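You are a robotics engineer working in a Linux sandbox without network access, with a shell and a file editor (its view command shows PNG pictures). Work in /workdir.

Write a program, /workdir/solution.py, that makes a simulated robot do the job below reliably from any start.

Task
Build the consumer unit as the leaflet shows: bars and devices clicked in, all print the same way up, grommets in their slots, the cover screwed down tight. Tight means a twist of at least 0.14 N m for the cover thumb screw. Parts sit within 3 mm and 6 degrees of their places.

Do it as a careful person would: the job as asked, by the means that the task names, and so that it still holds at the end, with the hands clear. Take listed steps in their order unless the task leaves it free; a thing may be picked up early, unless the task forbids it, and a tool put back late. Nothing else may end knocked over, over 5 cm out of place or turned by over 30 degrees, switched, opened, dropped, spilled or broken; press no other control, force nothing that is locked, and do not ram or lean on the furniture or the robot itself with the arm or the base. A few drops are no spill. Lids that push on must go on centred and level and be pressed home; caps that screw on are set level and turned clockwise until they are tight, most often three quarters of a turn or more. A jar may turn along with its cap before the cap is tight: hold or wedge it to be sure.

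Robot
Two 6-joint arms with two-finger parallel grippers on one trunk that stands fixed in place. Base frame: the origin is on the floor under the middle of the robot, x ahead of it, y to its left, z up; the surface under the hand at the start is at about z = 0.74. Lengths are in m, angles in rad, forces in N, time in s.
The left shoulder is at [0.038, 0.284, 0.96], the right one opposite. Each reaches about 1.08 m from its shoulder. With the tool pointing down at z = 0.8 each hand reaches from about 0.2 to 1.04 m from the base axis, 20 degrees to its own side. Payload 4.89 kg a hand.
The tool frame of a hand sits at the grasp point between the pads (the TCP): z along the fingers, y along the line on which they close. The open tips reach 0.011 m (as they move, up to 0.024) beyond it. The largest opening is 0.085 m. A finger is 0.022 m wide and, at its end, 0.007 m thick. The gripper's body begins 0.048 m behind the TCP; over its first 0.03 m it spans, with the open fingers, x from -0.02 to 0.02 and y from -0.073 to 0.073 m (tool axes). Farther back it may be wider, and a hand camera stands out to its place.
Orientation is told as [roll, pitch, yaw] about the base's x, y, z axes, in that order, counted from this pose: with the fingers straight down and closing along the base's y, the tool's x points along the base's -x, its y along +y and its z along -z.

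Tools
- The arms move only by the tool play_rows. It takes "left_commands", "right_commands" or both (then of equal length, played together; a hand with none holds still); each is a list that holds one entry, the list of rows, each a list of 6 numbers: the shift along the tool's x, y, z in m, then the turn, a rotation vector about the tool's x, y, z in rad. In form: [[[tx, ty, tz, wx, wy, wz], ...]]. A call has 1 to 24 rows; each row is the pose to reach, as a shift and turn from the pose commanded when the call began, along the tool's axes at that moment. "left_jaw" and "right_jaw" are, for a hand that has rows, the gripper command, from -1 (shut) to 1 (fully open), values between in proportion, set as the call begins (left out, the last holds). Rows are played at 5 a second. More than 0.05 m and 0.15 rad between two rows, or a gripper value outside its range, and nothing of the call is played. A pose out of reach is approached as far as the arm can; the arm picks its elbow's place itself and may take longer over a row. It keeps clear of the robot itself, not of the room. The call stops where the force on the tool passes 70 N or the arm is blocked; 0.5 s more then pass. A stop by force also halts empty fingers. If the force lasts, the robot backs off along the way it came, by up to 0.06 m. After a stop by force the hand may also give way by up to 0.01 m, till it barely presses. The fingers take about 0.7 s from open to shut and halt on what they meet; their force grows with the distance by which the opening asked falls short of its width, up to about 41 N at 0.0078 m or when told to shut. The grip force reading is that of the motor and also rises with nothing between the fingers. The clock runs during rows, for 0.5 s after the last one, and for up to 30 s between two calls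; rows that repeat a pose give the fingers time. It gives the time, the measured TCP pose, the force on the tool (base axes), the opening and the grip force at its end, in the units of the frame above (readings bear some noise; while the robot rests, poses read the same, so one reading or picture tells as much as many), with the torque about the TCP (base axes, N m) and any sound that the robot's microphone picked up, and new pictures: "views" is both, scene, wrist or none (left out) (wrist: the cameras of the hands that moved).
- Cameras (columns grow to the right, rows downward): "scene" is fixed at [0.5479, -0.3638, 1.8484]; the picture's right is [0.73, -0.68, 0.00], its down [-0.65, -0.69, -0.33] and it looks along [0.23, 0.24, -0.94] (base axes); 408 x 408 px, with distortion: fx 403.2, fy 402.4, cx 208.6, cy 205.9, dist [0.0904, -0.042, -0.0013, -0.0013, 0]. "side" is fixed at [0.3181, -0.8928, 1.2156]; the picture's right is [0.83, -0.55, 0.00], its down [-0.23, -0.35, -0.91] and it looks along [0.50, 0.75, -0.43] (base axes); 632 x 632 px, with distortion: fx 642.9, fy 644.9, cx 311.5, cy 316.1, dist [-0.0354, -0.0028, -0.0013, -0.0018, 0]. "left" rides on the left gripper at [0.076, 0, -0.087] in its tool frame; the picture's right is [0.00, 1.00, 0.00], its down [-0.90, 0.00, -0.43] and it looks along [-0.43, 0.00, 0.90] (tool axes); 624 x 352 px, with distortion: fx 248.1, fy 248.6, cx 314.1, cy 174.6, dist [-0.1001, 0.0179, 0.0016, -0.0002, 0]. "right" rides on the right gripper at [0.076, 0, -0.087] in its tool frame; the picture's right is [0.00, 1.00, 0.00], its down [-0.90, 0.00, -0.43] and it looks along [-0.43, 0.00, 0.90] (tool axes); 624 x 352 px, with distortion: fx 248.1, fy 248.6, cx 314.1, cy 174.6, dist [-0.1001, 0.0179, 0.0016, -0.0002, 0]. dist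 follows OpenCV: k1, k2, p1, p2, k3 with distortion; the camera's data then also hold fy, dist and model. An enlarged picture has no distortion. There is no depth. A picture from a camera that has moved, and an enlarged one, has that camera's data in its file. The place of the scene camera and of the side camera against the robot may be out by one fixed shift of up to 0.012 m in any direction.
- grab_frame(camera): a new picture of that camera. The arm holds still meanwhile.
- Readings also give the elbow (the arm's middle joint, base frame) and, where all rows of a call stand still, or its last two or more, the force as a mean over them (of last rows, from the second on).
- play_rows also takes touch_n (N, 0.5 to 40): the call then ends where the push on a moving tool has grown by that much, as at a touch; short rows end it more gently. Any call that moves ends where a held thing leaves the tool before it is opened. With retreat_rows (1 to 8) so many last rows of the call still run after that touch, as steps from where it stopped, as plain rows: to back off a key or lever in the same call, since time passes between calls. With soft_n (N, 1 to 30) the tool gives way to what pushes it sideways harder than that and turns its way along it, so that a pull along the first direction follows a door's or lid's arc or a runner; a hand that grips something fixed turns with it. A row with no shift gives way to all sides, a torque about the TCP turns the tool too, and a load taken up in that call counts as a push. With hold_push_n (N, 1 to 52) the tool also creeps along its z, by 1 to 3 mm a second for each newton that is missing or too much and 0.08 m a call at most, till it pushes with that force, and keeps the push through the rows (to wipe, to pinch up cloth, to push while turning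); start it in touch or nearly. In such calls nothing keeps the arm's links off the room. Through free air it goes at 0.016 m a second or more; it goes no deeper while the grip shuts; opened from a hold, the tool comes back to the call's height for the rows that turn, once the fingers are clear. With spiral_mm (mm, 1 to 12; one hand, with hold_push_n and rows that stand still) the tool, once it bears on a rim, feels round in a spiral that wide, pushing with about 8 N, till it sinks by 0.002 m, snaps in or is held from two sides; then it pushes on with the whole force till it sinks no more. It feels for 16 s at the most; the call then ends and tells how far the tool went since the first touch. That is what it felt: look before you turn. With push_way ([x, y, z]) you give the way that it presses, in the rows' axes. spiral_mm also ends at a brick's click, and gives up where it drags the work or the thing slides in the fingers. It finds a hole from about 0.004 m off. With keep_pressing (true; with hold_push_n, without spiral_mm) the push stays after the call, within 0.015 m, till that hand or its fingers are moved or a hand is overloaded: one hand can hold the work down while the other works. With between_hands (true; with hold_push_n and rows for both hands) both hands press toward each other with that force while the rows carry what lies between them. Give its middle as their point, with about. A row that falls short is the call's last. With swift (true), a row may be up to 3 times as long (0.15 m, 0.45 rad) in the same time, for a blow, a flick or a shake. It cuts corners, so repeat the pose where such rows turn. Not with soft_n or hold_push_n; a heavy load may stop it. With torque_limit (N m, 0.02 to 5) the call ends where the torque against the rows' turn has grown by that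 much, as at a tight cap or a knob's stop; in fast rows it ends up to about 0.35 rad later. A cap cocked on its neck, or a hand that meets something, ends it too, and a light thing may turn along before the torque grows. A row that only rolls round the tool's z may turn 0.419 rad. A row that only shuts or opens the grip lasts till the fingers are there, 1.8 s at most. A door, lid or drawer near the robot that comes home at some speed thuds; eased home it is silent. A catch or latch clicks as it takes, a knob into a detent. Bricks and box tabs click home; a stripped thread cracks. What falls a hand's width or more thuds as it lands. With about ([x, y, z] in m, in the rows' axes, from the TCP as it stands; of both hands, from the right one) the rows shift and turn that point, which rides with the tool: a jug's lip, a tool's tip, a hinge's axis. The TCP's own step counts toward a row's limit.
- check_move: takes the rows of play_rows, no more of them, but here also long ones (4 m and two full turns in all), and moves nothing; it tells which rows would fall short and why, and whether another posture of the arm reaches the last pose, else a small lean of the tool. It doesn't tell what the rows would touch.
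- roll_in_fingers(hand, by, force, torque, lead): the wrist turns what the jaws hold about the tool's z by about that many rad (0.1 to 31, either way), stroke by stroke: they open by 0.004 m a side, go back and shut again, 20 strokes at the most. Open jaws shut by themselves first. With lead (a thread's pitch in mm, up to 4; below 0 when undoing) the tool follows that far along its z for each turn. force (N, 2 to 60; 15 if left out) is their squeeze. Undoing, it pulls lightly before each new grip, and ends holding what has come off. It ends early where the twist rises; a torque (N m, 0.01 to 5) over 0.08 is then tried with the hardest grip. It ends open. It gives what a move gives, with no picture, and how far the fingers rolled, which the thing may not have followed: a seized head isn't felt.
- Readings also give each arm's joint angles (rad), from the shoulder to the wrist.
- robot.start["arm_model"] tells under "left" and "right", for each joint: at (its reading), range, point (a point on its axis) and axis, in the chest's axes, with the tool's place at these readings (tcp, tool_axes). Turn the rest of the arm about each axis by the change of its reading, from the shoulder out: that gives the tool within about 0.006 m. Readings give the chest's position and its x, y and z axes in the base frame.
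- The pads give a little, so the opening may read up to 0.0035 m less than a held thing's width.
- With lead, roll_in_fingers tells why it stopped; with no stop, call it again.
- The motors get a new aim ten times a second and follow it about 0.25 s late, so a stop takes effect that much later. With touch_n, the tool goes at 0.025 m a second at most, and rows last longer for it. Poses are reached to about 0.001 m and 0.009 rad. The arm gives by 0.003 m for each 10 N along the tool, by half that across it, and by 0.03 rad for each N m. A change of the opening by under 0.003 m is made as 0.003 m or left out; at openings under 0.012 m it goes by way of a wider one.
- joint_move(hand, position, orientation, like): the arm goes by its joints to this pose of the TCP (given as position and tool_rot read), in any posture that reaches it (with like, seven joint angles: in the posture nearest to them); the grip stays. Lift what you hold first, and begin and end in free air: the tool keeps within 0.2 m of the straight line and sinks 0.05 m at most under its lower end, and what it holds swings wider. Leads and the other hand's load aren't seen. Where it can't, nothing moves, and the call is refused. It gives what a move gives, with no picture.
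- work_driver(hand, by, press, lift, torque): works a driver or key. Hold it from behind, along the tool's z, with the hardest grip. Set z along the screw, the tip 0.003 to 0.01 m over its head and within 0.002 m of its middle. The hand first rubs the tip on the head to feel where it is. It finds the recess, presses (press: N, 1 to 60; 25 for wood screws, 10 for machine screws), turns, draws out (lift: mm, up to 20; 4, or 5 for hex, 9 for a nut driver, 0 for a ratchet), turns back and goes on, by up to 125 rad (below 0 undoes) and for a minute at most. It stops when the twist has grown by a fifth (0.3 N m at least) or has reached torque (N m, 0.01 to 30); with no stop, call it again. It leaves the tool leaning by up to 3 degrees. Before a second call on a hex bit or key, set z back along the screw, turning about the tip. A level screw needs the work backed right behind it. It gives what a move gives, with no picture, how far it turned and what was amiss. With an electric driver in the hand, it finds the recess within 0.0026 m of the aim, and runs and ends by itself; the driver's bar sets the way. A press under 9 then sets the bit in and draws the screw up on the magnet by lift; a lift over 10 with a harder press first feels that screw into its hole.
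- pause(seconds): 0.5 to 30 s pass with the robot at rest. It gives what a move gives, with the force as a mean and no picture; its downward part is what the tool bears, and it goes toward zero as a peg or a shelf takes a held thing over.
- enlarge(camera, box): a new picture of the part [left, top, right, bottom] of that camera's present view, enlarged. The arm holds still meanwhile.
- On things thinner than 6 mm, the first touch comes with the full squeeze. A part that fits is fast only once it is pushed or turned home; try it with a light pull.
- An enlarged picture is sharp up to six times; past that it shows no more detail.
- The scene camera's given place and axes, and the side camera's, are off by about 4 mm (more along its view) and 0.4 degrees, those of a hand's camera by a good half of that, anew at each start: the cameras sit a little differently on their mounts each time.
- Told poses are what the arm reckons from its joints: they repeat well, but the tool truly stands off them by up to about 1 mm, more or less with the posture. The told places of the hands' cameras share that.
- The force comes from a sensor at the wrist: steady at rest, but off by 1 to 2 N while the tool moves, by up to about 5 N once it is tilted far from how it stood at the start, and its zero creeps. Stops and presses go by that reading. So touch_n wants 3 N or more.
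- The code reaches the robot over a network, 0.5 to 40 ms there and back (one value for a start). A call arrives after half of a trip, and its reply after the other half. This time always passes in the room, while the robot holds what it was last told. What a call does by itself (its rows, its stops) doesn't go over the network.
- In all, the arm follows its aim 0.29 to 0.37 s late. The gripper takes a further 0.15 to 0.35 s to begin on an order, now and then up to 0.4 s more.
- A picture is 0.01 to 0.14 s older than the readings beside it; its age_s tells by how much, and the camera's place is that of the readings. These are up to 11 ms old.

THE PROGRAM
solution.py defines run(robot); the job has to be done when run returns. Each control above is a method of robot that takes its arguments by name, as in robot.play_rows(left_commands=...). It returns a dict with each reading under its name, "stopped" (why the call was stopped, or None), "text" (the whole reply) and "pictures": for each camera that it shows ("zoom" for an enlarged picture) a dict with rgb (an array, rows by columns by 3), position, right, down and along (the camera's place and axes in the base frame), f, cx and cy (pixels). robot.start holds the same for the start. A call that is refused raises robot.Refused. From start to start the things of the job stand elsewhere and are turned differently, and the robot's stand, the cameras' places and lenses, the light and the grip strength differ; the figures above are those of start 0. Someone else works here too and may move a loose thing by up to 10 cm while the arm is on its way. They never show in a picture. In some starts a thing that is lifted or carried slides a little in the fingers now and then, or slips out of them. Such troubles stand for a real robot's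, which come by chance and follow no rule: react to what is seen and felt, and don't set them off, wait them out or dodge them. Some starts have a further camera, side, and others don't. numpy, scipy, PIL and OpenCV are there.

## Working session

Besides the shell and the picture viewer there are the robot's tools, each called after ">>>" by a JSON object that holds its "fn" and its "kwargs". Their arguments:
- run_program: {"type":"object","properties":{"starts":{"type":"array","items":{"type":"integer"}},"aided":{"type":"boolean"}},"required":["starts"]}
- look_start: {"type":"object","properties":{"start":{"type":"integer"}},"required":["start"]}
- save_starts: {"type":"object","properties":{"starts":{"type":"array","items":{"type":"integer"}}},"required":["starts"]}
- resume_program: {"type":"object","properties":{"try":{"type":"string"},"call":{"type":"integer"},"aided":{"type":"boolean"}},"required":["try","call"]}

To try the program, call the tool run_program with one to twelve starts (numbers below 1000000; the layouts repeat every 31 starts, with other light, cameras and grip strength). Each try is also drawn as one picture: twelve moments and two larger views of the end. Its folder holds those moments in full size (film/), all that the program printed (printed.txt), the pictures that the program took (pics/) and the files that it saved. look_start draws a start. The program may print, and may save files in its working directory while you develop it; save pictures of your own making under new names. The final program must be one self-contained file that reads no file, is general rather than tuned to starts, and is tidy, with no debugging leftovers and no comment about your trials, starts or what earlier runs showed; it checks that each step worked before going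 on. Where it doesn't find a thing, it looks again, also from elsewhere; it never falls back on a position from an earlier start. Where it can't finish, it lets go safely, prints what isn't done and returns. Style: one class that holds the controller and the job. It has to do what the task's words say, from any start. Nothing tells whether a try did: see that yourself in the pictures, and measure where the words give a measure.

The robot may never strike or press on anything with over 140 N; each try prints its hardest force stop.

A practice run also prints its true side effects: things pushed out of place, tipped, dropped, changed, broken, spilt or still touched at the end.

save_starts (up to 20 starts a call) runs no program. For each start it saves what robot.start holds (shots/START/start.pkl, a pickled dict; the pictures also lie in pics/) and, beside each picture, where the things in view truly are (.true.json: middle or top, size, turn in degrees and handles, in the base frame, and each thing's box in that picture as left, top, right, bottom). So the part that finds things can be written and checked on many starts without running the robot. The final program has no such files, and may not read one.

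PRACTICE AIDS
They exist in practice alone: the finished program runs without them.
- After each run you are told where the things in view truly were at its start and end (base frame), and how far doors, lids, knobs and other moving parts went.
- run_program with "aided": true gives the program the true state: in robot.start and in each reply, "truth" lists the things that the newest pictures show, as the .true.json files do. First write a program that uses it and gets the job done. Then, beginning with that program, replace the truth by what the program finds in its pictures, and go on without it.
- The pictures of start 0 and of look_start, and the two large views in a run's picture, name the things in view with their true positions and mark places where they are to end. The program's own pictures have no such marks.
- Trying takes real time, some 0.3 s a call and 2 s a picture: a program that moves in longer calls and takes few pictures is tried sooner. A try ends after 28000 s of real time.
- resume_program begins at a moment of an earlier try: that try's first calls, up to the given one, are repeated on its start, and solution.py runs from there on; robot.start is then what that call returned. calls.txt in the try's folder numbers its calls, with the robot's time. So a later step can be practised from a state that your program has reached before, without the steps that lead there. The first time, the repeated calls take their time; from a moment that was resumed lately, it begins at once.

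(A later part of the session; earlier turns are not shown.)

```bash
cd /workdir; cat src/h_job.py
```

```text
# ---------------------------------------------------------------- the job

SURVEY = {"left": [(0.66, 0.56), (0.66, 0.3), (0.66, 0.05), (0.86, 0.05), (0.86, 0.3), (0.86, 0.54), (0.98, 0.4)],
          "right": [(0.65, -0.45), (0.65, -0.2), (0.84, -0.05), (0.84, -0.27), (0.84, -0.48), (0.98, -0.44), (0.98, -0.22)]}
PARK = {hand: pose((0.42, SIDE[hand] * 0.55, 1.03), POINT_DOWN) for hand in HANDS}
WIDE_BOX = [104, 0, 524, 236]
FIXTURES = ("leaflet", "case", "stand")
IN_FINGERS = np.array([2 * MM, 0.7 * MM, 2 * MM, 0.01, 0.05, 0.01])
NEAR_CAMERA = (np.eye(3), np.array([6 * MM, 6 * MM, 1.5 * MM, 0.004, 0.004, 0.05]))
IN_HOLE = (np.eye(3), np.array([0.3 * MM, 0.3 * MM, 4 * MM, 0.01, 0.01, 0.01]))
LEAD_INS = {"cover": 0.04, "grommet": 0.033, "screw": 0.016}
GROMMET_DROP, THREAD_LENGTH = 0.013, 0.005
PITCH, TIGHT = 0.8, 0.2
UPRIGHT_REACH = 0.897


def nearest_hand(place):
    return min(HANDS, key=lambda hand: np.linalg.norm((place - arm_base(hand))[:2]))


def middle(part):
    return carried(part.frame, part.kind.model.centre)


def within_case(frame, points, spare=0.0):
    """Whether any of the points lies within the outline that the case has in this pose."""
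    return (np.abs(carried(inverse(frame), points)[..., :2]) < KINDS["case"].model.corners[-1, :2] + spare).all(axis=-1).any()


def upright(hand, place):
    """The pose of a hand that points straight down at a place, with its wrist in the middle of its range."""
    away = place - arm_base(hand)
    return pose(place, turn("z", np.degrees(np.arctan2(away[1], away[0]))) @ POINT_DOWN)


class Assembler:
    """Drives both arms, keeps track of every part, and works through the leaflet.

    A step that does not go as expected raises RuntimeError; the job then looks again and tries anew.
    """

    def __init__(self, robot):
        self.robot = robot
        self.lenses = {hand: robot.start["pictures"][hand] for hand in HANDS}
        self.mounts = {hand: np.eye(4) for hand in HANDS}
        self.wood = dict.fromkeys(HANDS, 110.0)
        self.parts, self.lost, self.shunned, self.seated = [], [], [], frozenset()
        self.bench, self.held, self.surveys = None, None, 0
        self.snapped, self.rechecked, self.unsure = False, False, True
        self.read(robot.start)

    # ------------------------------------------------------------ moving

    def read(self, reply):
        self.tools = {hand: pose(reply[hand + "_position"],
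                                 Rotation.from_euler("xyz", reply[hand + "_tool_rot"]).as_matrix() @ POINT_DOWN)
                      for hand in HANDS}
        self.widths = {hand: reply[hand + "_width"] for hand in HANDS}
        heard = str(reply.get("heard"))
        self.snapped = "snap" in heard or self.snapped and "pop" not in heard
        if self.held:
            hand, part = self.held.hand, self.held.part
            part.frame = self.tools[hand] @ inverse(self.held.grip)
            if abs(self.widths[hand] - self.held.width) > 2.5 * MM or "left the tool" in str(reply["stopped"]):
                raise RuntimeError(f"the {part.name} slipped in the fingers")
        return reply

    def follow(self, hand, path, opening=None, **limits):
        """Play tool poses, one to a row. Returns why the arm stopped early, or None."""
        aim = self.tools[hand]
        if opening is not None:
            limits[hand + "_jaw"] = float(np.clip(2 * opening / OPEN - 1, -1, 1))
        for first in range(0, len(path), 24):
            rows = [step_of(inverse(aim) @ tool).tolist() for tool in path[first:first + 24]]
            stopped = self.read(self.robot.play_rows(**{hand + "_commands": [rows]}, **limits))["stopped"]
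            if stopped:
                return stopped
            aim = path[first + len(rows) - 1]
        return None

    def line(self, hand, target, stride=0.04, **limits):
        """Move straight to a pose."""
        step = step_of(inverse(self.tools[hand]) @ target)
        count = int(max(np.linalg.norm(step[:3]) / stride, np.linalg.norm(step[3:]) / 0.12)) + 1
        path = [self.tools[hand] @ pose_of(step * (row + 1) / count) for row in range(count)]
        return self.follow(hand, path + [target], **limits)

    def feel(self, hand, target, stride=0.005):
        """Move straight to a pose, but only as far as a touch. Returns the distance that is left."""
        for _ in range(3):
            before = self.tools[hand]
            if not self.line(hand, target, stride, touch_n=4) or gap(before, self.tools[hand])[0] < 1.5 * MM:
                break
        return gap(self.tools[hand], target)[0]

    def set_jaws(self, hand, opening):
        self.follow(hand, [self.tools[hand]], opening)

    def push_down(self, hand, force, **limits):
        way = (self.tools[hand][:3, :3].T @ -UP).tolist()
        return self.follow(hand, [self.tools[hand]] * 5, hold_push_n=force, push_way=way, **limits)

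    def rise(self, hand):
        """Go straight up, if the hand is down among the things on the table."""
        if self.tools[hand][2, 3] < TABLE + LIFT + 0.025:
            self.line(hand, shifted(self.tools[hand], LIFT * UP), 0.02)

    def travel(self, hand, target, opening=None):
        """Swing one hand through free air to a pose, with the other one out of the way."""
        for other in HANDS:
            if other != hand and gap(self.tools[other], PARK[other])[0] > 0.05:
                self.swing(other, PARK[other])
        self.swing(hand, target, opening)

    def swing(self, hand, target, opening=None):
        part = self.held.part if self.held and self.held.hand == hand else None
        load = carried(inverse(self.held.grip), part.kind.model.edges[:, :3]) if part else np.zeros((1, 3))
        path = route(hand, self.tools[hand], target, self.widths[hand], load, terrain(self.others(part)), self.bench)
        stopped = self.follow(hand, path + [target], opening)
        distance, angle = gap(self.tools[hand], target)
        if stopped or distance > 0.015 or angle > 0.1:
            raise RuntimeError(f"the {hand} arm did not get through: {stopped or 'it fell short'}")

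    # ------------------------------------------------------------ seeing

    def named(self, name):
        return [part for part in self.parts if part.name == name]

    def first(self, name):
        if not self.named(name):
            raise RuntimeError(f"the {name} is not found")
        return self.named(name)[0]

    def others(self, left_out=None):
        return outlines([part for part in self.parts if part is not left_out])

    def missing(self, name):
        return KINDS[name].count - len(self.named(name)) - sum(SEATS[index][0] == name for index in self.seated)

    def add(self, name, frame):
        kind = unit_kind(self.seated) if name == "case" else KINDS[name]
        self.parts.append(Record(name=name, kind=kind, frame=frame, shunned=self.shunned))

    def look(self, hand, points=None):
        """An undistorted picture from a hand's camera, enlarged on these points."""
        box, lens = WIDE_BOX, self.lenses[hand]
        if points is not None:
            camera = Record(pose=self.tools[hand] @ CAMERA, focal=lens["f"], centre=(lens["cx"], lens["cy"]))
            pixels, size = project(camera, points)[0], np.array(lens["rgb"].shape[1::-1])
            low = np.clip(pixels.min(axis=0) - 30, 0, size - 100)
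            box = np.r_[low, np.clip(pixels.max(axis=0) + 30, low + 100, size)].astype(int).tolist()
        picture = self.robot.enlarge(camera=hand, box=box)["pictures"]["zoom"]
        axes = Rotation.from_matrix(np.column_stack([picture[key] for key in ("right", "down", "along")])).as_matrix()
        told, image = pose(picture["position"], axes), cv2.GaussianBlur(picture["rgb"].astype(np.float32), (0, 0), 0.7)
        labels, wood = colour_labels(image, self.wood[hand])
        return Record(hand=hand, image=image, labels=labels, wood=wood, told=told, pose=told @ self.mounts[hand],
                      focal=picture["f"], centre=np.array([picture["cx"], picture["cy"]]),
                      blinds=[(hand_outline(round(self.widths[hand] / MM)), told @ inverse(CAMERA))])

    def look_from(self, hand, eye, target):
        self.travel(hand, viewpoint(hand, eye, target, self.tools[hand]), OPEN)
        return self.look(hand)

    def survey(self):
        """Look over the whole table, each time from other places; keep what is still there and find the rest."""
        views, aside = [], turn("z", 140 * self.surveys) @ [-0.06 if self.surveys else -0.02, 0, 0]
        for hand in HANDS:
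            views += [self.look_from(hand, np.array([*spot, TABLE + 0.37]) + aside, np.array([*spot, TABLE]))
                      for spot in SURVEY[hand]]
            self.wood[hand] = np.median([view.wood for view in views if view.hand == hand])
        fresh, self.surveys = self.bench is None, self.surveys + 1
        if fresh:
            self.bench = bench_map(views)
        for part in [part for part in self.parts if part.name != "leaflet" and self.confirm(part, views) < 0.6]:
            self.parts = [other for other in self.parts if other is not part]
            self.lost.append(part)
        for name in filter(self.missing, KINDS):
            kind = unit_kind(self.seated) if name == "case" else KINDS[name]
            for frame in find(kind, self.missing(name), views, self.others(), self.bench):
                self.add(name, frame)
            if fresh and name == "leaflet":
                self.bench[terrain(self.others())[::3, ::3, -1] > TABLE + 0.01] = 0
            if fresh and name in ("isolator", "blank", "screw"):
                calibrate([part for part in self.parts if part.name != "leaflet"], views, self.mounts, (4, 3, 2, 1.5, 1))
                for part in self.parts if name != "screw" else ():
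                    self.confirm(part, views)
        self.lost = [part for part in self.lost if part.name not in FIXTURES and not self.hunt(part, views)]

    def hunt(self, lost, views):
        """Look closely about the place where a part was last seen, unless it is found for sure. True if it is found."""
        name, around = lost.name, np.array([*middle(lost)[:2], TABLE + 0.02])
        doubtful = None
        if not self.missing(name):
            score, index = min((self.confirm(part, views), index) for index, part in enumerate(self.parts) if part.name == name)
            if score > 0.6 - 0.08 * (name == "screw"):
                return True
            doubtful = self.parts.pop(index)
        hand, size = nearest_hand(around), lost.kind.model.radius
        views = [self.look_from(hand, around + turn("z", 90 * side + 35 * self.surveys) @ [0.09, 0, 0.22 + size], around)
                 for side in range(4)]
        found = [settle(doubtful.kind, doubtful.frame, views, self.others())] if doubtful else []
        for width in (0.04, 0.08, 0.14):
            found.append(search(name, around, width, views, self.others()))
            score, frame = max(found, key=score_of)
            if score > 0.62:
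                break
        if score > 0.48 or doubtful:
            self.add(name, frame if score > 0.48 else doubtful.frame)
        return not self.missing(name) or score > 0.48

    def confirm(self, part, views):
        """Fit a resting part's pose anew. Returns how well the pictures bear it out."""
        score, frame = settle(part.kind, part.frame, views, self.others(part))
        if score > 0.42:
            part.frame = frame
        return score

    def measure_case(self, view):
        """The pose of the case as this picture shows it, with its height as the camera has it."""
        case = self.first("case")
        model, things = case.kind.model, self.others(case)
        fitted = []
        for jump in ((0, 0), (7, 0), (-7, 0), (0, 7), (0, -7)):
            frame = fit(model, shifted(case.frame, case.frame[:3, :2] @ jump * MM), [view], things, NEAR_CAMERA)
            support, count = edge_support(model, frame, [view], things)
            fitted.append((support if count > 30 else 0.6, frame))
            if fitted[0][0] >= 0.6:
                break
        support, frame = max(fitted, key=score_of)
        if support < 0.5:
            raise RuntimeError("the case is not where it was")
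        case.frame = level(frame)
        return frame

    def measure_held(self, view):
        """Fit how the part sits in the fingers; it may have slid down, or prove to be the other way round."""
        part, tool = self.held.part, self.tools[self.held.hand]
        model, things = part.kind.model, self.others(part)
        frames = [fit(model, shifted(part.frame, -slide * UP), [view], things, (tool[:3, :3], IN_FINGERS))
                  for slide in (0, 5 * MM)]
        frames += [frame @ HALF_TURN for frame in frames if part.kind.handed]
        best = np.argmax([belief(model, frame, [view], things) - 0.04 * index for index, frame in enumerate(frames)])
        part.frame, self.held.grip = frames[best], inverse(frames[best]) @ tool
        if best > 1:
            raise RuntimeError(f"the {part.name} is the other way round")

    # ------------------------------------------------------------ handling

    def grasp(self, move):
        """Shut the fingers on a part as planned. False if it lies otherwise than was thought."""
        hand, part = move.hand, move.part
        twin, planned = inverse(part.frame) @ move.start, move.start @ move.grip
        self.travel(hand, shifted(planned, LIFT * UP), move.width + PLAY)
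        corners = carried(part.frame, part.kind.model.corners)
        for height in (np.clip(corners[:, 2].max() + 0.035 - planned[2, 3], 0.02, LIFT), 0.0):
            if self.confirm(part, [self.look(hand, corners)]) < 0.42:
                self.shunned.append(planned)
                raise RuntimeError(f"the {part.name} is not where it was")
            distance, angle = gap(part.frame @ twin, move.start)
            if distance > 5 * MM or angle > 0.15:
                self.rise(hand)
                return False
            target = shifted(part.frame @ twin @ move.grip, height * UP)
            self.line(hand, pose((*target[:2, 3], self.tools[hand][2, 3]), target[:3, :3]))
            if self.feel(hand, target) > 2.5 * MM:
                self.shunned.append(planned)
                raise RuntimeError(f"the fingers met something on their way to the {part.name}")
        self.set_jaws(hand, 0.0)
        if abs(self.widths[hand] - move.width) > 2 * MM:
            self.shunned.append(planned)
            raise RuntimeError(f"the fingers did not get hold of the {part.name}")
        return True

    def release(self, hand):
        self.held = None
        self.set_jaws(hand, self.widths[hand] + PLAY)
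        self.line(hand, shifted(self.tools[hand], LIFT * UP), 0.015)

    def set_down(self, frame):
        """Put the held part on the table."""
        hand, part = self.held.hand, self.held.part
        self.travel(hand, shifted(frame @ self.held.grip, LIFT * UP))
        self.measure_held(self.look(hand, carried(part.frame, part.kind.model.corners)))
< truncated lines 284-287 >
...fted(target, -1.5 * MM * UP), 2 * MM)
        self.release(hand)
        part.frame = frame

    def aim(self, seat):
        """Measure the held part and its seat in one picture. Returns the tool pose that brings them together."""
        hand, part, case = self.held.hand, self.held.part, self.first("case")
        around = carried(case.frame @ seat, np.array(list(product((-0.05, 0.05), (-0.05, 0.05), (0, 0.03)))))
        view = self.look(hand, np.vstack([carried(part.frame, part.kind.model.corners), around]))
        self.measure_held(view)
        frame = self.measure_case(view)
        return pose((frame @ seat)[:3, 3], (case.frame @ seat)[:3, :3]) @ self.held.grip

    def lower_into(self, seat):
        """Bring the held part over its seat and lower it till it rests in it."""
        hand, part, case = self.held.hand, self.held.part, self.first("case")
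        aside, near = case.frame[:3, 0] * MM * (part.name in dict(WAYS)), LEAD_INS.get(part.name, 0.012)
        self.travel(hand, shifted(case.frame @ seat @ self.held.grip, LIFT * UP))
        target = self.aim(seat)
        self.line(hand, shifted(target, LIFT * UP + 2 * aside))
        if self.feel(hand, shifted(target, near * UP + 2 * aside)) > 2.5 * MM:
            self.shunned.append(target)
            raise RuntimeError(f"the {part.name} met something over its seat")
        for nudge in ((0, 0), (0, 0), (1, 0), (0, 1), (0, -1), (-1, 0)):
            target = shifted(self.aim(seat), 0.2 * aside + case.frame[:3, :2] @ nudge * MM)
            self.feel(hand, shifted(target, near * UP), 2 * MM)
            self.feel(hand, shifted(target, -3 * MM * UP), 2 * MM)
            if part.name == "screw" and self.tools[hand][2, 3] > target[2, 3] + 3.5 * MM:
                self.push_down(hand, 6, spiral_mm=3)
            if self.tools[hand][2, 3] < target[2, 3] + 3.5 * MM:
                return
            self.line(hand, shifted(target, near * UP + aside), 0.01)
        self.shunned.append(target)
        raise RuntimeError(f"the {part.name} does not go into its seat")

    def push_home(self, hand, kind):
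        """Push down, ever harder if the part has to click, and ease off again."""
        for force in (20, 30, 38, 45) if kind.snaps else (8,):
            if kind.snaps and self.snapped or self.push_down(hand, force):
                break
        self.push_down(hand, 2)

    def press(self, part):
        """Press a part that stands in its seat home with shut fingers. Returns the hand that did it."""
        hand, target = poke(part, terrain(self.others(part)))
        self.travel(hand, shifted(target, LIFT * UP), 0.0)
        self.line(hand, shifted(target, 0.025 * UP), 0.02)
        self.feel(hand, shifted(target, -0.02 * UP), 3 * MM)
        self.push_home(hand, part.kind)
        self.line(hand, shifted(target, LIFT * UP), 0.015)
        self.set_jaws(hand, OPEN)
        return hand

    def misfit(self, hand, part, seat):
        """How far, and by what angle, a part stands off its seat in the case."""
        case, model = self.first("case"), part.kind.model
        view = self.look(hand, carried(part.frame, model.corners + np.sign(model.corners - model.centre) * [0.03, 0.03, 0]))
        place = self.measure_case(view) @ seat
        score, frame = max((settle(part.kind, start, [view], self.others(part), ANY_WAY) for start in (part.frame, place)),
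                           key=score_of)
        if score < 0.35:
            raise RuntimeError(f"the {part.name} is not seen in its seat")
        part.frame = case.frame @ seat @ inverse(place) @ frame
        return gap(place @ pose(model.centre), frame @ pose(model.centre))

    def seat_near(self, part, index):
        """The seat, turned to the twin that is nearest to the part's pose; None if the part does not stand in it."""
        local, centre = inverse(self.first("case").frame) @ part.frame, part.kind.model.centre
        seat = min(SEATS[index][1] @ part.kind.twins, key=lambda twin: gap(twin, local)[1])
        offset = np.abs(carried(local, centre) - carried(seat, centre))
        return seat if gap(seat, local)[1] < 0.3 and (offset < np.array([6, 6, 16]) * MM).all() else None

    def mark_seated(self, part, index):
        self.seated |= {index}
        self.parts = [other for other in self.parts if other is not part]
        self.first("case").kind = unit_kind(self.seated)
        self.snapped = self.rechecked = False
        self.shunned.clear()

    def check_seat(self, hand, part, index, seat):
        """See that a part is home in its seat, and press it home if it is not."""
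        for attempt in range(3):
            distance, angle = self.misfit(hand, part, seat)
            slack = 3 if part.name == "screw" else 2 if self.snapped else 0 if part.kind.snaps else 1
            if distance < 2.5 * MM * slack and angle < 0.08 * slack:
                return self.mark_seated(part, index)
            if attempt == 2 or self.seat_near(part, index) is None:
                raise RuntimeError(f"the {part.name} is not home in its seat")
            hand = self.press(part)

    def seat_part(self, move, index):
        """Put the held part into its seat in the case."""
        self.snapped = self.rechecked = False
        self.lower_into(inverse(self.first("case").frame) @ move.goal @ move.twin)
        if not move.short:
            self.push_home(move.hand, move.part.kind)
        self.release(move.hand)
        self.check_seat(move.hand, move.part, index, SEATS[index][1] @ move.twin)

    def roll(self, hand, angle):
        """Turn a screw clockwise in the fingers. True if it got tight."""
        reply = self.read(self.robot.roll_in_fingers(hand=hand, by=angle, torque=TIGHT, lead=PITCH))
        return "rose to the torque" in str(reply["stopped"])

    # ------------------------------------------------------------ the leaflet's steps

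    def move_to_seat(self, part, seat):
        land, goal = terrain(self.others(part)), self.first("case").frame @ seat
        goals = [(goal, 0)] + [(shifted(goal, GROMMET_DROP * UP), 5)] * (part.name == "grommet")
        move = plan(part, goals, land, lambda: table_stops(part.kind, land, self.bench))
        if move:
            move.short = move.goal is not goal
        return move

    def move_aside(self, parts, places):
        """A move that takes the first of these parts that can be taken well away from some places."""
        for part in parts:
            land = terrain(self.others(part) + [(KINDS["case"].model, place) for place in places])
            stops = table_stops(part.kind, land, self.bench)
            stops = stops[np.linalg.norm(stops[:, :2, 3] - middle(part)[:2], axis=1) > 0.06]
            move = plan(part, [], terrain(self.others(part)), lambda: stops)
            if move:
                return move
        return None

    def neighbours(self, part, within):
        """The loose parts near this one, the nearest first."""
        def distance(other):
            return np.linalg.norm((middle(other) - middle(part))[:2])

        return sorted((other for other in self.parts if other is not part and other.name not in FIXTURES
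                       and distance(other) < within), key=distance)

    def carry_out(self, move, index=None):
        if self.grasp(move):
            self.held = move
            self.line(move.hand, shifted(self.tools[move.hand], LIFT * UP), 0.02)
            if move.final:
                self.seat_part(move, index)
            else:
                self.set_down(move.goal @ move.twin)

    def advance(self, index):
        """Make one move towards filling a seat. True once it is filled."""
        if index in self.seated:
            return True
        (name, seat), case = SEATS[index], self.first("case")
        self.first(name)
        for part in self.named(name):
            if self.seat_near(part, index) is not None and not self.rechecked:
                self.rechecked = True
                self.check_seat(self.press(part), part, index, self.seat_near(part, index))
                return True
        strays = [part for part in self.neighbours(case, 0.2) if within_case(case.frame, middle(part))]
        move = self.move_aside([part for part in strays if part.name != name], [])
        if not move:
            wanted = [part for part in strays if part.name == name] or self.named(name)
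            move = min(filter(None, (self.move_to_seat(part, seat) for part in wanted)), key=lambda entry: entry.cost, default=None)
            move = move or self.move_aside(self.neighbours(wanted[0], 0.17), [level(wanted[0].frame)])
        if not move:
            raise RuntimeError(f"there is no way to take the {name}")
        self.carry_out(move, index)
        return index in self.seated

    def draw_case_near(self, index):
        """Slide the case towards where an upright hand reaches each of its posts. True once it is there."""
        case = self.first("case")
        posts = carried(case.frame, np.array([(x, y, 0) for x, y in POSTS]) * MM)

        def reach(shift):
            return max(np.linalg.norm((place - arm_base(nearest_hand(place)))[:2]) for place in posts + shift)

        def in_the_way(shift):
            return [part for part in self.parts if part is not case and within_case(
                case.frame, carried(part.frame, part.kind.model.edges[::4, :3])[:, None] - np.outer([0.25, 0.5, 0.75, 1], shift),
                0.03 if part.name == "screw" else 0.006)]

        if reach(np.zeros(3)) < UPRIGHT_REACH:
            return True
        shifts = [0.01 * np.array([x, y, 0]) for x in range(-16, 1) for y in range(-25, 26)]
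        shift = min((shift for shift in shifts if reach(shift) < UPRIGHT_REACH - 0.008), key=lambda shift: np.linalg.norm(shift)
                    + sum(9 if part.name in FIXTURES else 0.03 + part.kind.model.radius for part in in_the_way(shift)))
        move = self.move_aside([part for part in in_the_way(shift) if part.name not in FIXTURES],
                               [shifted(case.frame, share * shift) for share in (0.7, 1.4)])
        if move:
            self.carry_out(move)
        else:
            self.slide_case(case, shift)
        return False

    def slide_case(self, case, shift):
        """Take the case by a wall, as nearly on the line of the pull as can be, and slide it."""
        grips, empty = grip_table("case"), Record(name="case", kind=KINDS["case"], shunned=self.shunned)
        land = terrain(self.others(case) + [(KINDS[SEATS[index][0]].model, case.frame @ SEATS[index][1]) for index in self.seated])
        costs = grip_costs(empty, [case.frame], land)[0][0] + grip_costs(empty, [shifted(case.frame, shift)])[0][0]
        lever = np.cross((case.frame @ grips.tools)[:, :3, 3] - case.frame[:3, 3], unit(shift))[:, 2]
        h, g = np.unravel_index((costs + grips.weakness + (lever / 0.025) ** 2).argmin(), costs.shape)
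        move = Record(part=case, hand=HANDS[h], start=case.frame, grip=grips.tools[g], width=grips.widths[g])
        if self.grasp(move):
            self.line(move.hand, shifted(self.tools[move.hand], shift), 0.005)
            case.frame = level(self.tools[move.hand] @ inverse(move.grip))
            self.release(move.hand)
            self.measure_case(self.look(move.hand))

    def tighten(self, index):
        """Turn a screw that stands in its post till it is down and tight. True if it is."""
        case, seat, model = self.first("case"), SEATS[index][1], KINDS["screw"].model
        hand, tight = nearest_hand((case.frame @ seat)[:3, 3]), False
        self.travel(hand, upright(hand, (case.frame @ seat)[:3, 3] + 0.065 * UP), 0.02 + PLAY)
        for _ in range(8):
            view = self.look(hand)
            place = shifted(self.measure_case(view) @ seat, -THREAD_LENGTH * UP)
            things = [(unit_kind(self.seated - {index}).model, case.frame)]
            frame = fit(model, shifted(place, THREAD_LENGTH / 2 * UP), [view], things, IN_HOLE)
            proud = np.clip(frame[2, 3] - place[2, 3], 0, THREAD_LENGTH)
            if tight and proud < 2.5 * MM:
                break
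            target = upright(hand, place[:3, 3] + (proud + 4 * MM + tip_reach(0.02)) * UP)
            self.line(hand, pose((*target[:2, 3], self.tools[hand][2, 3]), target[:3, :3]), opening=0.02 + PLAY)
            if self.feel(hand, target) > 2.5 * MM:
                raise RuntimeError("the fingers met something on their way to the screw")
            tight = self.roll(hand, 6 * np.pi)
            self.line(hand, shifted(self.tools[hand], 0.03 * UP), 0.015)
        else:
            raise RuntimeError("the screw does not get tight")
        self.line(hand, shifted(self.tools[hand], 0.06 * UP))
        return True

    def recover(self):
        """Put down what is still between the fingers, and get both hands clear."""
        move, self.held = self.held, None
        if move:
            self.set_jaws(move.hand, 0.0)
        if move and self.widths[move.hand] > 4 * MM and not hasattr(move, "rescued"):
            self.held, move.width, move.rescued = move, self.widths[move.hand], True
            self.line(move.hand, shifted(self.tools[move.hand], max(TABLE + 0.13 - middle(move.part)[2], 0) * UP), 0.02)
            land = terrain(self.others(move.part))
            frames = (np.vstack([table_stops(move.part.kind, land, self.bench), move.start[None]])[:, None] @ move.part.kind.twins).reshape(-1, 4, 4)
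            costs = posture_costs(move.hand, frames @ move.grip, np.full(len(frames), move.width), land, [])
            self.set_down(frames[costs.argmin()] if costs.min() < np.inf else move.start)
        for hand in HANDS:
            self.set_jaws(hand, self.widths[hand] + PLAY)
            self.rise(hand)

    def persist(self, step, index):
        """Repeat a step till it is done, and look again after each trouble. False if it cannot be done."""
        for _ in range(20):
            try:
                if self.unsure:
                    self.recover()
                    self.survey()
                    self.unsure = False
                if step(index):
                    return True
            except (RuntimeError, self.robot.Refused) as trouble:
                print(f"Looking again: {trouble}.")
                self.unsure = True
        return False

    def withdraw(self, index):
        self.recover()
        for hand in HANDS:
            self.swing(hand, PARK[hand])
        return True

    def build(self):
        for index, (name, _) in enumerate(SEATS):
            steps = [self.draw_case_near] * (name == "cover") + [self.advance] + [self.tighten] * (name == "screw")
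            if not all(self.persist(step, index) for step in steps):
                print(f"Not done: the {name} and all that follows it.")
                break
        self.unsure = False
        self.persist(self.withdraw, None)


def run(robot):
    Assembler(robot).build()
```

```bash
cd /workdir; cat src/g_planning.py src/f_search.py
```

```text
# ---------------------------------------------------------------- planning

MARGINS = ((1, 1.2), (2, 2), (4, 3), (6, 5))
CROWDING = np.array([np.inf, 3.0, 0.7, 0.0])
LIFT = 0.095
EXTRA_MOVE = 4.0
HUB = np.array([0.7, 0.0])
PAD = np.array(list(product(range(-10, 11, 2), [0], range(-29, 0, 2)))) * MM
HAND_CORNERS = np.array([(91, 0, -81), (102, 0, -104), (-56, 0, -85)]) * MM
JOINT_BALL = 0.066 * unit(np.array([(x, y, z) for x, y, z in product(range(-2, 3), range(-2, 3), (-2, -1, 0)) if x or y or z]))


def terrain(things):
    """The height of the things over the table in cells of a millimetre, once for each of the margins."""
    heights, maps = np.full(3 * np.array(CELLS[::-1]), TABLE, np.float32), []
    solids = [carried(frame, s.points) for model, frame in things for s in model.solids]
    for points in sorted(solids, key=lambda points: points[:, 2].max()):
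        cells = np.rint((points[:, :2] - CORNER) / MM).astype(np.int32)
        cv2.fillConvexPoly(heights, cv2.convexHull(cells), float(points[:, 2].max()))
    for wider, above in MARGINS:
        heights = cv2.dilate(heights, cv2.getStructuringElement(cv2.MORPH_ELLIPSE, (2 * wider + 1,) * 2))
        maps.append(heights + above * MM)
    return np.dstack(maps)


def under(grid, cell, points):
    """The values of a map of the table under these points."""
    cells = np.rint((points[..., :2] - CORNER) / cell).astype(int).clip(0, np.array(grid.shape[1::-1]) - 1)
    return grid[cells[..., 1], cells[..., 0]]


def margins_kept(land, points):
    """For each set of points, how many of the margins it keeps from the terrain."""
    return (points[..., 2:] > under(land, MM, points)).all(axis=1).sum(axis=1)


def spread(frames, points):
    """The same points in each of a stack of frames."""
    return points @ frames[:, :3, :3].transpose(0, 2, 1) + frames[:, None, :3, 3]


def clearance(hand, joints, width, land):
    """How many margins the finger pads keep in each posture; the rest of the hand and the arm need one more."""
    tools, places = arm_chain(hand, joints)
    pads, rest = hand_skin(round(width / MM))
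    bulk = np.hstack([spread(tools, rest), (places[:, :, None] + JOINT_BALL).reshape(len(joints), -1, 3)])
    return np.minimum(margins_kept(land, spread(tools, pads)), margins_kept(land, bulk) - 1).clip(0)


@lru_cache(maxsize=None)
def grip_table(name):
    """The grips that hold a kind of part: tool poses on it, widths, how weak each is and how unfit for seating."""
    model, rows = KINDS[name].model, []
    for tip, axes, width in KINDS[name].pinches:
        tool = pose(tip - axes[:, 2] * tip_reach(width), axes)
        sides = [carried(pose(tip, axes), PAD + [0, side * (width / 2 - 0.7 * MM), 0]) for side in (-1, 1)]
        touch = inside(model, sides[0]).any(axis=1) & inside(model, sides[1]).any(axis=1)
        if touch.sum() >= (3 if name == "screw" else 8) and not inside(model, carried(tool, np.vstack(hand_skin(round(width / MM) + 4, 2)))).any():
            patch = carried(pose(tip, axes), PAD[touch].mean(axis=0))
            rows.append((tool, width, min((30 / touch.sum()) ** 1.5, 9), (np.linalg.norm(patch[:2]) / 0.008) ** 2))
    return Record(**dict(zip(("tools", "widths", "weakness", "unfit"), map(np.array, zip(*rows)))))


def posture_costs(hand, tools, widths, land, shunned):
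    """The cost of each tool pose: infinite if it is out of reach, cannot be lifted or runs into the terrain."""
    joints, reached = arm_joints(hand, tools)
    reached &= arm_joints(hand, tools + (pose(LIFT * UP) - np.eye(4)))[1]
    wrist = WRIST_LINK * np.sin(joints @ [0, 1, 1, -1, 0, 0]) - TOOL_LENGTH * tools[:, 2, 2] - 0.069
    tips = tip_reach(widths) * tools[:, 2, 2] - 0.0122 * np.abs(tools[:, 2, 0])
    reached &= tools[:, 2, 3] + np.min([wrist, tips, *HAND_CORNERS @ tools[:, 2, :3].T], axis=0) > TABLE
    lean = np.arccos(-tools[:, 2, 2].clip(-1, 1)) / np.radians(45)
    costs = np.where(reached, lean ** 2 + 2 * lean ** 4 * (tools[:, 2, 0] < 0) + 0.3 / joints[:, 2].clip(0.1), np.inf)
    for tool in shunned:
        costs += 6 * ((tools[:, :3, :3] * tool[:3, :3]).sum(axis=(1, 2)) > 2.9) \
            * (np.linalg.norm(tools[:, :3, 3] - tool[:3, 3], axis=1) < 0.03)
    for width in np.unique(widths[reached]) if land is not None else ():
        chosen = reached & (widths == width)
        costs[chosen] += CROWDING[clearance(hand, joints[chosen], width, land)]
    return costs


def grip_costs(part, frames, land=None, wanted=True, slant=0.25):
    """For each frame of the part, hand and grip: the cost, and which twin of the frame gives it.

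    The line on which the fingers close may rise by the slant at most.
    """
    grips, turned = grip_table(part.name), np.array(frames)[:, None] @ part.kind.twins
    upward = np.einsum("ftk,gkj->ftgj", turned[..., 2, :3], grips.tools[:, :3, 1:3])
    f, t, g = np.nonzero((np.abs(upward[..., 0]) < slant) & (upward[..., 1] < -0.2) & wanted)
    costs = np.full((len(HANDS),) + upward.shape[:3], np.inf)
    for index, hand in enumerate(HANDS):
        costs[index, f, t, g] = posture_costs(hand, turned[f, t] @ grips.tools[g], grips.widths[g], land, part.shunned)
    return costs.min(axis=2).swapaxes(0, 1), costs.argmin(axis=2).swapaxes(0, 1)


def poke(part, land):
    """The hand and the tool pose with which shut fingers best press on the top of a part."""
    top, tools = carried(part.frame, np.array(part.kind.top) * MM), []
    for yaw, lean in product(range(0, 360, 45), (0, 15, 30, 45)):
        axes = level(part.frame)[:3, :3] @ turn("z", yaw) @ POINT_DOWN @ turn("y", lean)
        tools.append(pose(top - axes @ [-0.011 * np.sign(lean), 0, tip_reach(0.0)], axes))
    above = np.array([shifted(tool, 6 * MM * UP) for tool in tools])
    costs = np.array([posture_costs(hand, above, np.zeros(len(tools)), land, []) for hand in HANDS])
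    if costs.min() == np.inf:
        raise RuntimeError(f"the top of the {part.name} cannot be reached")
    h, t = np.unravel_index(costs.argmin(), costs.shape)
    return HANDS[h], tools[t]


def table_stops(kind, land, bench):
    """Poses on free spots of the table in which a part may be set down between two moves."""
    free = (land[::3, ::3, 0] < TABLE + 2 * MM) & (cv2.erode(bench, np.ones((21, 21))) > 0)
    room = CELL * cv2.distanceTransform(free.astype(np.uint8), cv2.DIST_L2, 3)
    places = CORNER + CELL * np.dstack(np.meshgrid(*map(np.arange, CELLS)))
    near = np.min([np.linalg.norm(places - arm_base(hand)[:2], axis=2) for hand in HANDS], axis=0) < 0.89
    worth = np.minimum(room, kind.model.radius + 0.04) - 0.15 * np.linalg.norm(places - HUB, axis=2)
    worth[~near | (room < 0.02)] = -np.inf
    frames = []
    for _ in range(16):
        spot = places.reshape(-1, 2)[worth.argmax()]
        worth[np.linalg.norm(places - spot, axis=2) < 0.06] = -np.inf
        frames += [pose((*spot, 0), turn("z", yaw)) @ shifted(rest, -carried(rest, kind.model.centre) * [1, 1, 0])
                   for rest in kind.rests for yaw in range(0, 360, 20)]
    frames = np.array(frames)
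    return frames[under(room, CELL, spread(frames, kind.model.faces.points[::5])).min(axis=1) > 8 * MM]


def plan(part, goals, land, stops):
    """The first move of the cheapest way that brings a part to one of its goals (frame, cost), or None.

    A move keeps one grip. stops() gives the poses in which the part may be set down and taken anew;
    without goals, the part is just to be moved to one of these.
    """
    grips, askew = grip_table(part.name), np.abs(part.frame[2, :3]).max() < 0.99
    (start,), (start_twins,) = grip_costs(part, [part.frame], land, slant=0.85 if askew else 0.25)
    start += grips.weakness
    best, end = Record(cost=np.inf), np.zeros_like(start)

    def better(frame, costs, twins, rest, final):
        h, g = np.unravel_index((start + costs).argmin(), start.shape)
        move = Record(part=part, hand=HANDS[h], grip=grips.tools[g], width=grips.widths[g], final=final, goal=frame,
                      start=part.frame @ part.kind.twins[start_twins[h, g]], twin=part.kind.twins[twins[h, g]],
                      cost=(start + costs).min() + rest)
        return move if move.cost < best.cost else best

    if goals:
        ends, end_twins = grip_costs(part, [frame for frame, _ in goals], land)
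        ends = 1.5 * ends + grips.weakness + grips.unfit + np.array([cost for _, cost in goals])[:, None, None]
        for (frame, _), costs, twins in zip(goals, ends, end_twins):
            best = better(frame, costs, twins, 0, True)
        end = ends.min(axis=0) + grips.weakness
    frames = stops() if start.min() + end.min() + EXTRA_MOVE < best.cost else ()
    if len(frames):
        bounds = grip_costs(part, frames)[0]
        onward = (bounds + end).min(axis=(1, 2))
        end = np.minimum(end, (bounds + onward[:, None, None]).min(axis=0) + grips.weakness + 2 * EXTRA_MOVE)
        least = (bounds + start).min(axis=(1, 2)) + (bounds + end).min(axis=(1, 2)) + EXTRA_MOVE
        for index in np.argsort(least)[:400]:
            if least[index] >= best.cost - 0.5:
                break
            wanted = np.minimum(start, end).min(axis=0) < best.cost - EXTRA_MOVE
            (costs,), (twins,) = grip_costs(part, frames[index:index + 1], land, wanted)
            best = better(frames[index], costs, twins, (costs + end).min() + EXTRA_MOVE, False)
    return best if best.cost < np.inf else None


def viewpoint(hand, eye, target, present):
    """The tool pose, nearest to the present one, from which the camera looks at a target from about this place."""
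    for pull in np.arange(0, 0.3, 0.03):
        place = eye - pull * unit((eye - arm_base(hand)) * [1, 1, 0])
        aimed = Rotation.align_vectors([target - place], [-UP])[0].as_matrix()
        axes = [aimed @ turn("z", roll) @ POINT_DOWN @ turn("y", 12) for roll in range(0, 360, 15)]
        tools = np.array([pose(place - each @ CAMERA[:3, 3], each) for each in axes])
        joints, reached = arm_joints(hand, tools)
        if reached.any():
            break
    return tools[np.where(reached, np.abs(joints - arm_joints(hand, present)[0]).sum(axis=1), np.inf).argmin()]


def route(hand, start, end, width, load, land, bench):
    """Tool poses, a row apart, that take the hand from one pose to another, clear of the terrain.

    A load (points in the tool's frame) is kept low and, where it can be, over the bare table.
    """
    first, last = arm_joints(hand, start)[0], arm_joints(hand, end)[0]
    shares, land, ways = np.linspace(0, 1, 80), land + 8 * MM, []
    bow, swung = np.sin(np.pi * shares).clip(0) ** 0.7, first + np.outer(shares, last - first)
    if len(load) > 1:
        crowded = cv2.blur((land[::3, ::3, 0] > TABLE + 0.012).astype(np.float32), (25, 25))
        risk = crowded + 4 * (1 - cv2.blur(bench.astype(np.float32), (31, 31)))
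        for bulge in product((-0.16, -0.08, 0, 0.08), (-0.08, 0, 0.08), (0, 0.025, 0.05, 0.09)):
            tools = arm_chain(hand, swung)[0]
            tools[:, :3, 3] = start[:3, 3] + np.outer(shares, (end - start)[:3, 3]) + np.outer(bow, bulge)
            joints, reached = arm_joints(hand, tools)
            if reached[2:-2].all() and np.abs(np.diff(joints, axis=0)).max() < 0.3:
                ways.append((joints, 40 * bulge[2]))
    ways += [(swung - np.outer(arch * bow, [0, 1, 0, 1, 0, 0]), 30 * arch) for arch in (0, 0.06, 0.12, 0.2, 0.3, 0.45)]
    best = Record(cost=np.inf)
    for joints, cost in ways:
        tools = arm_chain(hand, joints)[0]
        turns = Rotation.from_matrix(tools[1:, :3, :3] @ tools[:-1, :3, :3].transpose(0, 2, 1)).magnitude()
        rows = np.maximum(np.linalg.norm(np.diff(tools[:, :3, 3], axis=0), axis=1) / 0.043, turns / 0.13) + 1e-6
        if len(load) > 1:
            cost += rows @ (0.15 + under(risk, CELL, tools[1:, :3, 3]))
        if cost < best.cost:
            kept = np.minimum(clearance(hand, joints, width, land), margins_kept(land, spread(tools, load)) - 1)
            cost += 10 * CROWDING[kept.clip(0)].clip(0, 100).sum()
            best = Record(cost=cost, joints=joints, rows=np.r_[0, rows.cumsum()]) if cost < best.cost else best
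    steps = np.linspace(0, best.rows[-1], int(best.rows[-1]) + 2)[1:]
    return list(arm_chain(hand, np.stack([np.interp(steps, best.rows, angles) for angles in best.joints.T], axis=1))[0])
# ---------------------------------------------------------------- finding a fallen part in any pose

SQUARE_TURNS = Rotation.create_group("O").as_matrix()
BEARINGS = unit(np.array([point for point in product(range(-3, 4), repeat=3) if np.abs(point).max() == 3]))
EDGE_WAYS = 8


@lru_cache(maxsize=None)
def aspects(name):
    """How a part shows from each bearing: points and directions on its outline, points and tones on its faces."""
    model, rows = KINDS[name].model, []

    def drawn(weights):
        return np.searchsorted(weights.cumsum(), (np.arange(36) + 0.5) / 36 * weights.sum())

    for eye in model.centre + (0.2 + model.radius) * BEARINGS:
        edges, faces, itself = model.edges, model.faces, [(model, np.eye(4))]
        rays = unit(eye - edges[:, :3])
        outline = (rays * edges[:, 6:9]).sum(axis=1) * (rays * edges[:, 9:12]).sum(axis=1) < 0
        edges = edges[drawn(outline * ~hidden(edges[:, :3], eye, itself) * np.linalg.norm(np.cross(rays, edges[:, 3:6]), axis=1))]
        seen = drawn((unit(eye - faces.points) * faces.normals).sum(axis=1).clip(0) * ~hidden(faces.points, eye, itself))
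        rows.append((np.vstack([edges[:, :3], faces.points[seen]]).T - model.centre[:, None], edges[:, 3:6].T, faces.tones[seen]))
    points, directions, tones = map(np.array, zip(*rows))
    return points.astype(np.float32), directions.astype(np.float32), tones


def clues(view, things):
    """What a view shows that the known things do not explain, at half its size: colours, and edges by direction."""
    image, labels = view.image[::2, ::2], view.labels[::2, ::2]
    pixels = 2 * np.dstack(np.meshgrid(*map(np.arange, labels.shape[::-1]))).reshape(-1, 2)
    rays = unit(np.c_[pixels - view.centre, np.full(len(pixels), view.focal)])
    distances, tones = cast(view.pose[:3, 3], rays @ view.pose[:3, :3].T, things + view.blinds)
    distances = np.minimum(distances, (view.pose[2, 3] - TABLE) / (-rays @ view.pose[2, :3]).clip(0.01))
    depth, tones = (distances * rays[:, 2]).reshape(labels.shape).astype(np.float32), tones.reshape(labels.shape)
    known = (cv2.morphologyEx(tones.astype(np.uint8), cv2.MORPH_GRADIENT, np.ones((3, 3))) > 0) \
        | (np.abs(cv2.Laplacian(depth, -1)) > 0.7 * MM)
    free = 1 - cv2.dilate(known.astype(np.float32), np.ones((3, 3)))
    across, down = (cv2.Sobel(image, -1, *order) / 4 for order in ((1, 0), (0, 1)))
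    slopes = np.array([np.linalg.norm(down * np.cos(angle) - across * np.sin(angle), axis=2)
                       for angle in np.arange(EDGE_WAYS) * np.pi / EDGE_WAYS])
    edges = free * np.tanh((slopes - 2 * np.roll(slopes, EDGE_WAYS // 2, axis=0)).clip(0) / (12 + 0.2 * image.mean(axis=2)))
    depth[[0, -1]] = depth[:, [0, -1]] = 0
    return Record(view=view, depth=depth, edges=edges.astype(np.float32),
                  colours=(LIKENESS[:, labels] - LIKENESS[tones, labels]) / 2)


def clue_scores(name, turns, places, clue, blur):
    """How well each of many poses (turn, place of the middle) of a part explains the clues of one view."""
    points, directions, tones = aspects(name)
    view, (height, width), count = clue.view, clue.depth.shape, tones.shape[1]
    kernel = np.ones((2 * blur + 1,) * 2)
    edges = np.array([cv2.GaussianBlur(cv2.dilate(each, kernel), (0, 0), 0.5 + 0.7 * blur) for each in clue.edges])
    edges -= 0.7 * np.array([cv2.blur(each, (41, 41)) for each in edges])
    turns = (view.pose[:3, :3].T @ turns).astype(np.float32)
    places = carried(inverse(view.pose), places).astype(np.float32)
    bearing = (-(places[:, None] @ turns)[:, 0] @ BEARINGS.T.astype(np.float32)).argmax(axis=1)
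    x, y, z = (turns @ points[bearing] + places[..., None]).swapaxes(0, 1)
    x, y = x / z.clip(0.01), y / z.clip(0.01)
    cells = ((y * view.focal + view.centre[1] + 1) / 2).astype(int).clip(0, height - 1) * width \
        + ((x * view.focal + view.centre[0] + 1) / 2).astype(int).clip(0, width - 1)
    shows = z < clue.depth.take(cells) + 3 * MM
    dx, dy, dz = (turns @ directions[bearing]).swapaxes(0, 1)
    ways = np.rint(np.arctan2(dy - y[:, :count] * dz, dx - x[:, :count] * dz) * EDGE_WAYS / np.pi).astype(int) % EDGE_WAYS
    return (shows * np.hstack([edges.take(ways * clue.depth.size + cells[:, :count]),
                               0.6 * clue.colours.take(tones[bearing] * clue.depth.size + cells[:, count:])])).mean(axis=1)


def search(name, around, width, views, things):
    """Look for a part in any pose about a place. Returns the best belief and its pose.

    Many guesses are dropped onto the known things; the best of them are varied and sifted, round after round.
    """
    kind, rng, land = KINDS[name], np.random.default_rng(), terrain(things)[..., 0]
    model, evidence = kind.model, [clues(view, things) for view in views]
    skin = rng.choice(model.edges[:, :3], 40) - model.centre

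    def wobble(count, angle):
        return Rotation.from_rotvec(rng.normal(size=(count, 3)) * rng.uniform(0, angle, (count, 1))).as_matrix()

    def dropped(spots):
        count = len(spots)
        turns = wobble(count, 0.5) @ turn("z", rng.uniform(0, 360, (count, 1))) @ rng.choice(SQUARE_TURNS, count)
        points = skin @ turns.transpose(0, 2, 1) + spots[:, None] * [1, 1, 0]
        heights = np.sort(under(land, MM, points) - points[..., 2], axis=1)[np.arange(count), -1 - rng.integers(0, 5, count)]
        return turns, np.c_[spots[:, :2], heights]

    def rated(axes, place):
        score, frame = settle(kind, pose(place - axes @ model.centre, axes), views, things, ANY_WAY)
        return score - 2 * overlap(model, frame, things), frame

    turns, places = dropped(around + width * rng.normal(size=(40000, 3)))
    for keep, blur in ((4000, 5), (4000, 4), (3000, 3), (2000, 3), (1000, 2), (500, 2), (200, 1), (100, 1), (40, 1), (12, 0)):
        order = np.argsort(-sum(clue_scores(name, turns, places, clue, blur) for clue in evidence))
        axes = np.hstack([turns[order, :, 2], turns[order, :, 1] * (len(kind.twins) < 3)])
        niches = np.rint(np.hstack([places[order] / (8 * MM), 2 * axes]))
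        best = order[np.sort(np.unique(niches, axis=0, return_index=True)[1])[:keep]]
        turns, places = turns[best], places[best]
        if blur:
            parents = (keep * rng.random(6000 + 5 * keep) ** 2).astype(int) % len(best)
            flips = np.where(rng.random((len(parents), 1, 1)) < 0.15, rng.choice(SQUARE_TURNS, len(parents)), np.eye(3))
            fresh = dropped(places[parents[:3 * keep]] + 8 * MM * rng.normal(size=(3 * keep, 3)))
            turns = np.vstack([turns, fresh[0], wobble(len(parents), 3 * MM * blur / max(model.radius, 0.03)) @ turns[parents] @ flips])
            places = np.vstack([places, fresh[1], places[parents] + blur * MM * rng.normal(size=(len(parents), 3))])
    fitted = [rated(axes, place) for axes, place in zip(turns, places)]
    for varied in wobble(24, 0.2):
        frame = max(fitted, key=score_of)[1]
        fitted.append(rated(varied @ frame[:3, :3], carried(frame, model.centre) + 2 * MM * rng.normal(size=3)))
    return max(fitted, key=score_of)
```

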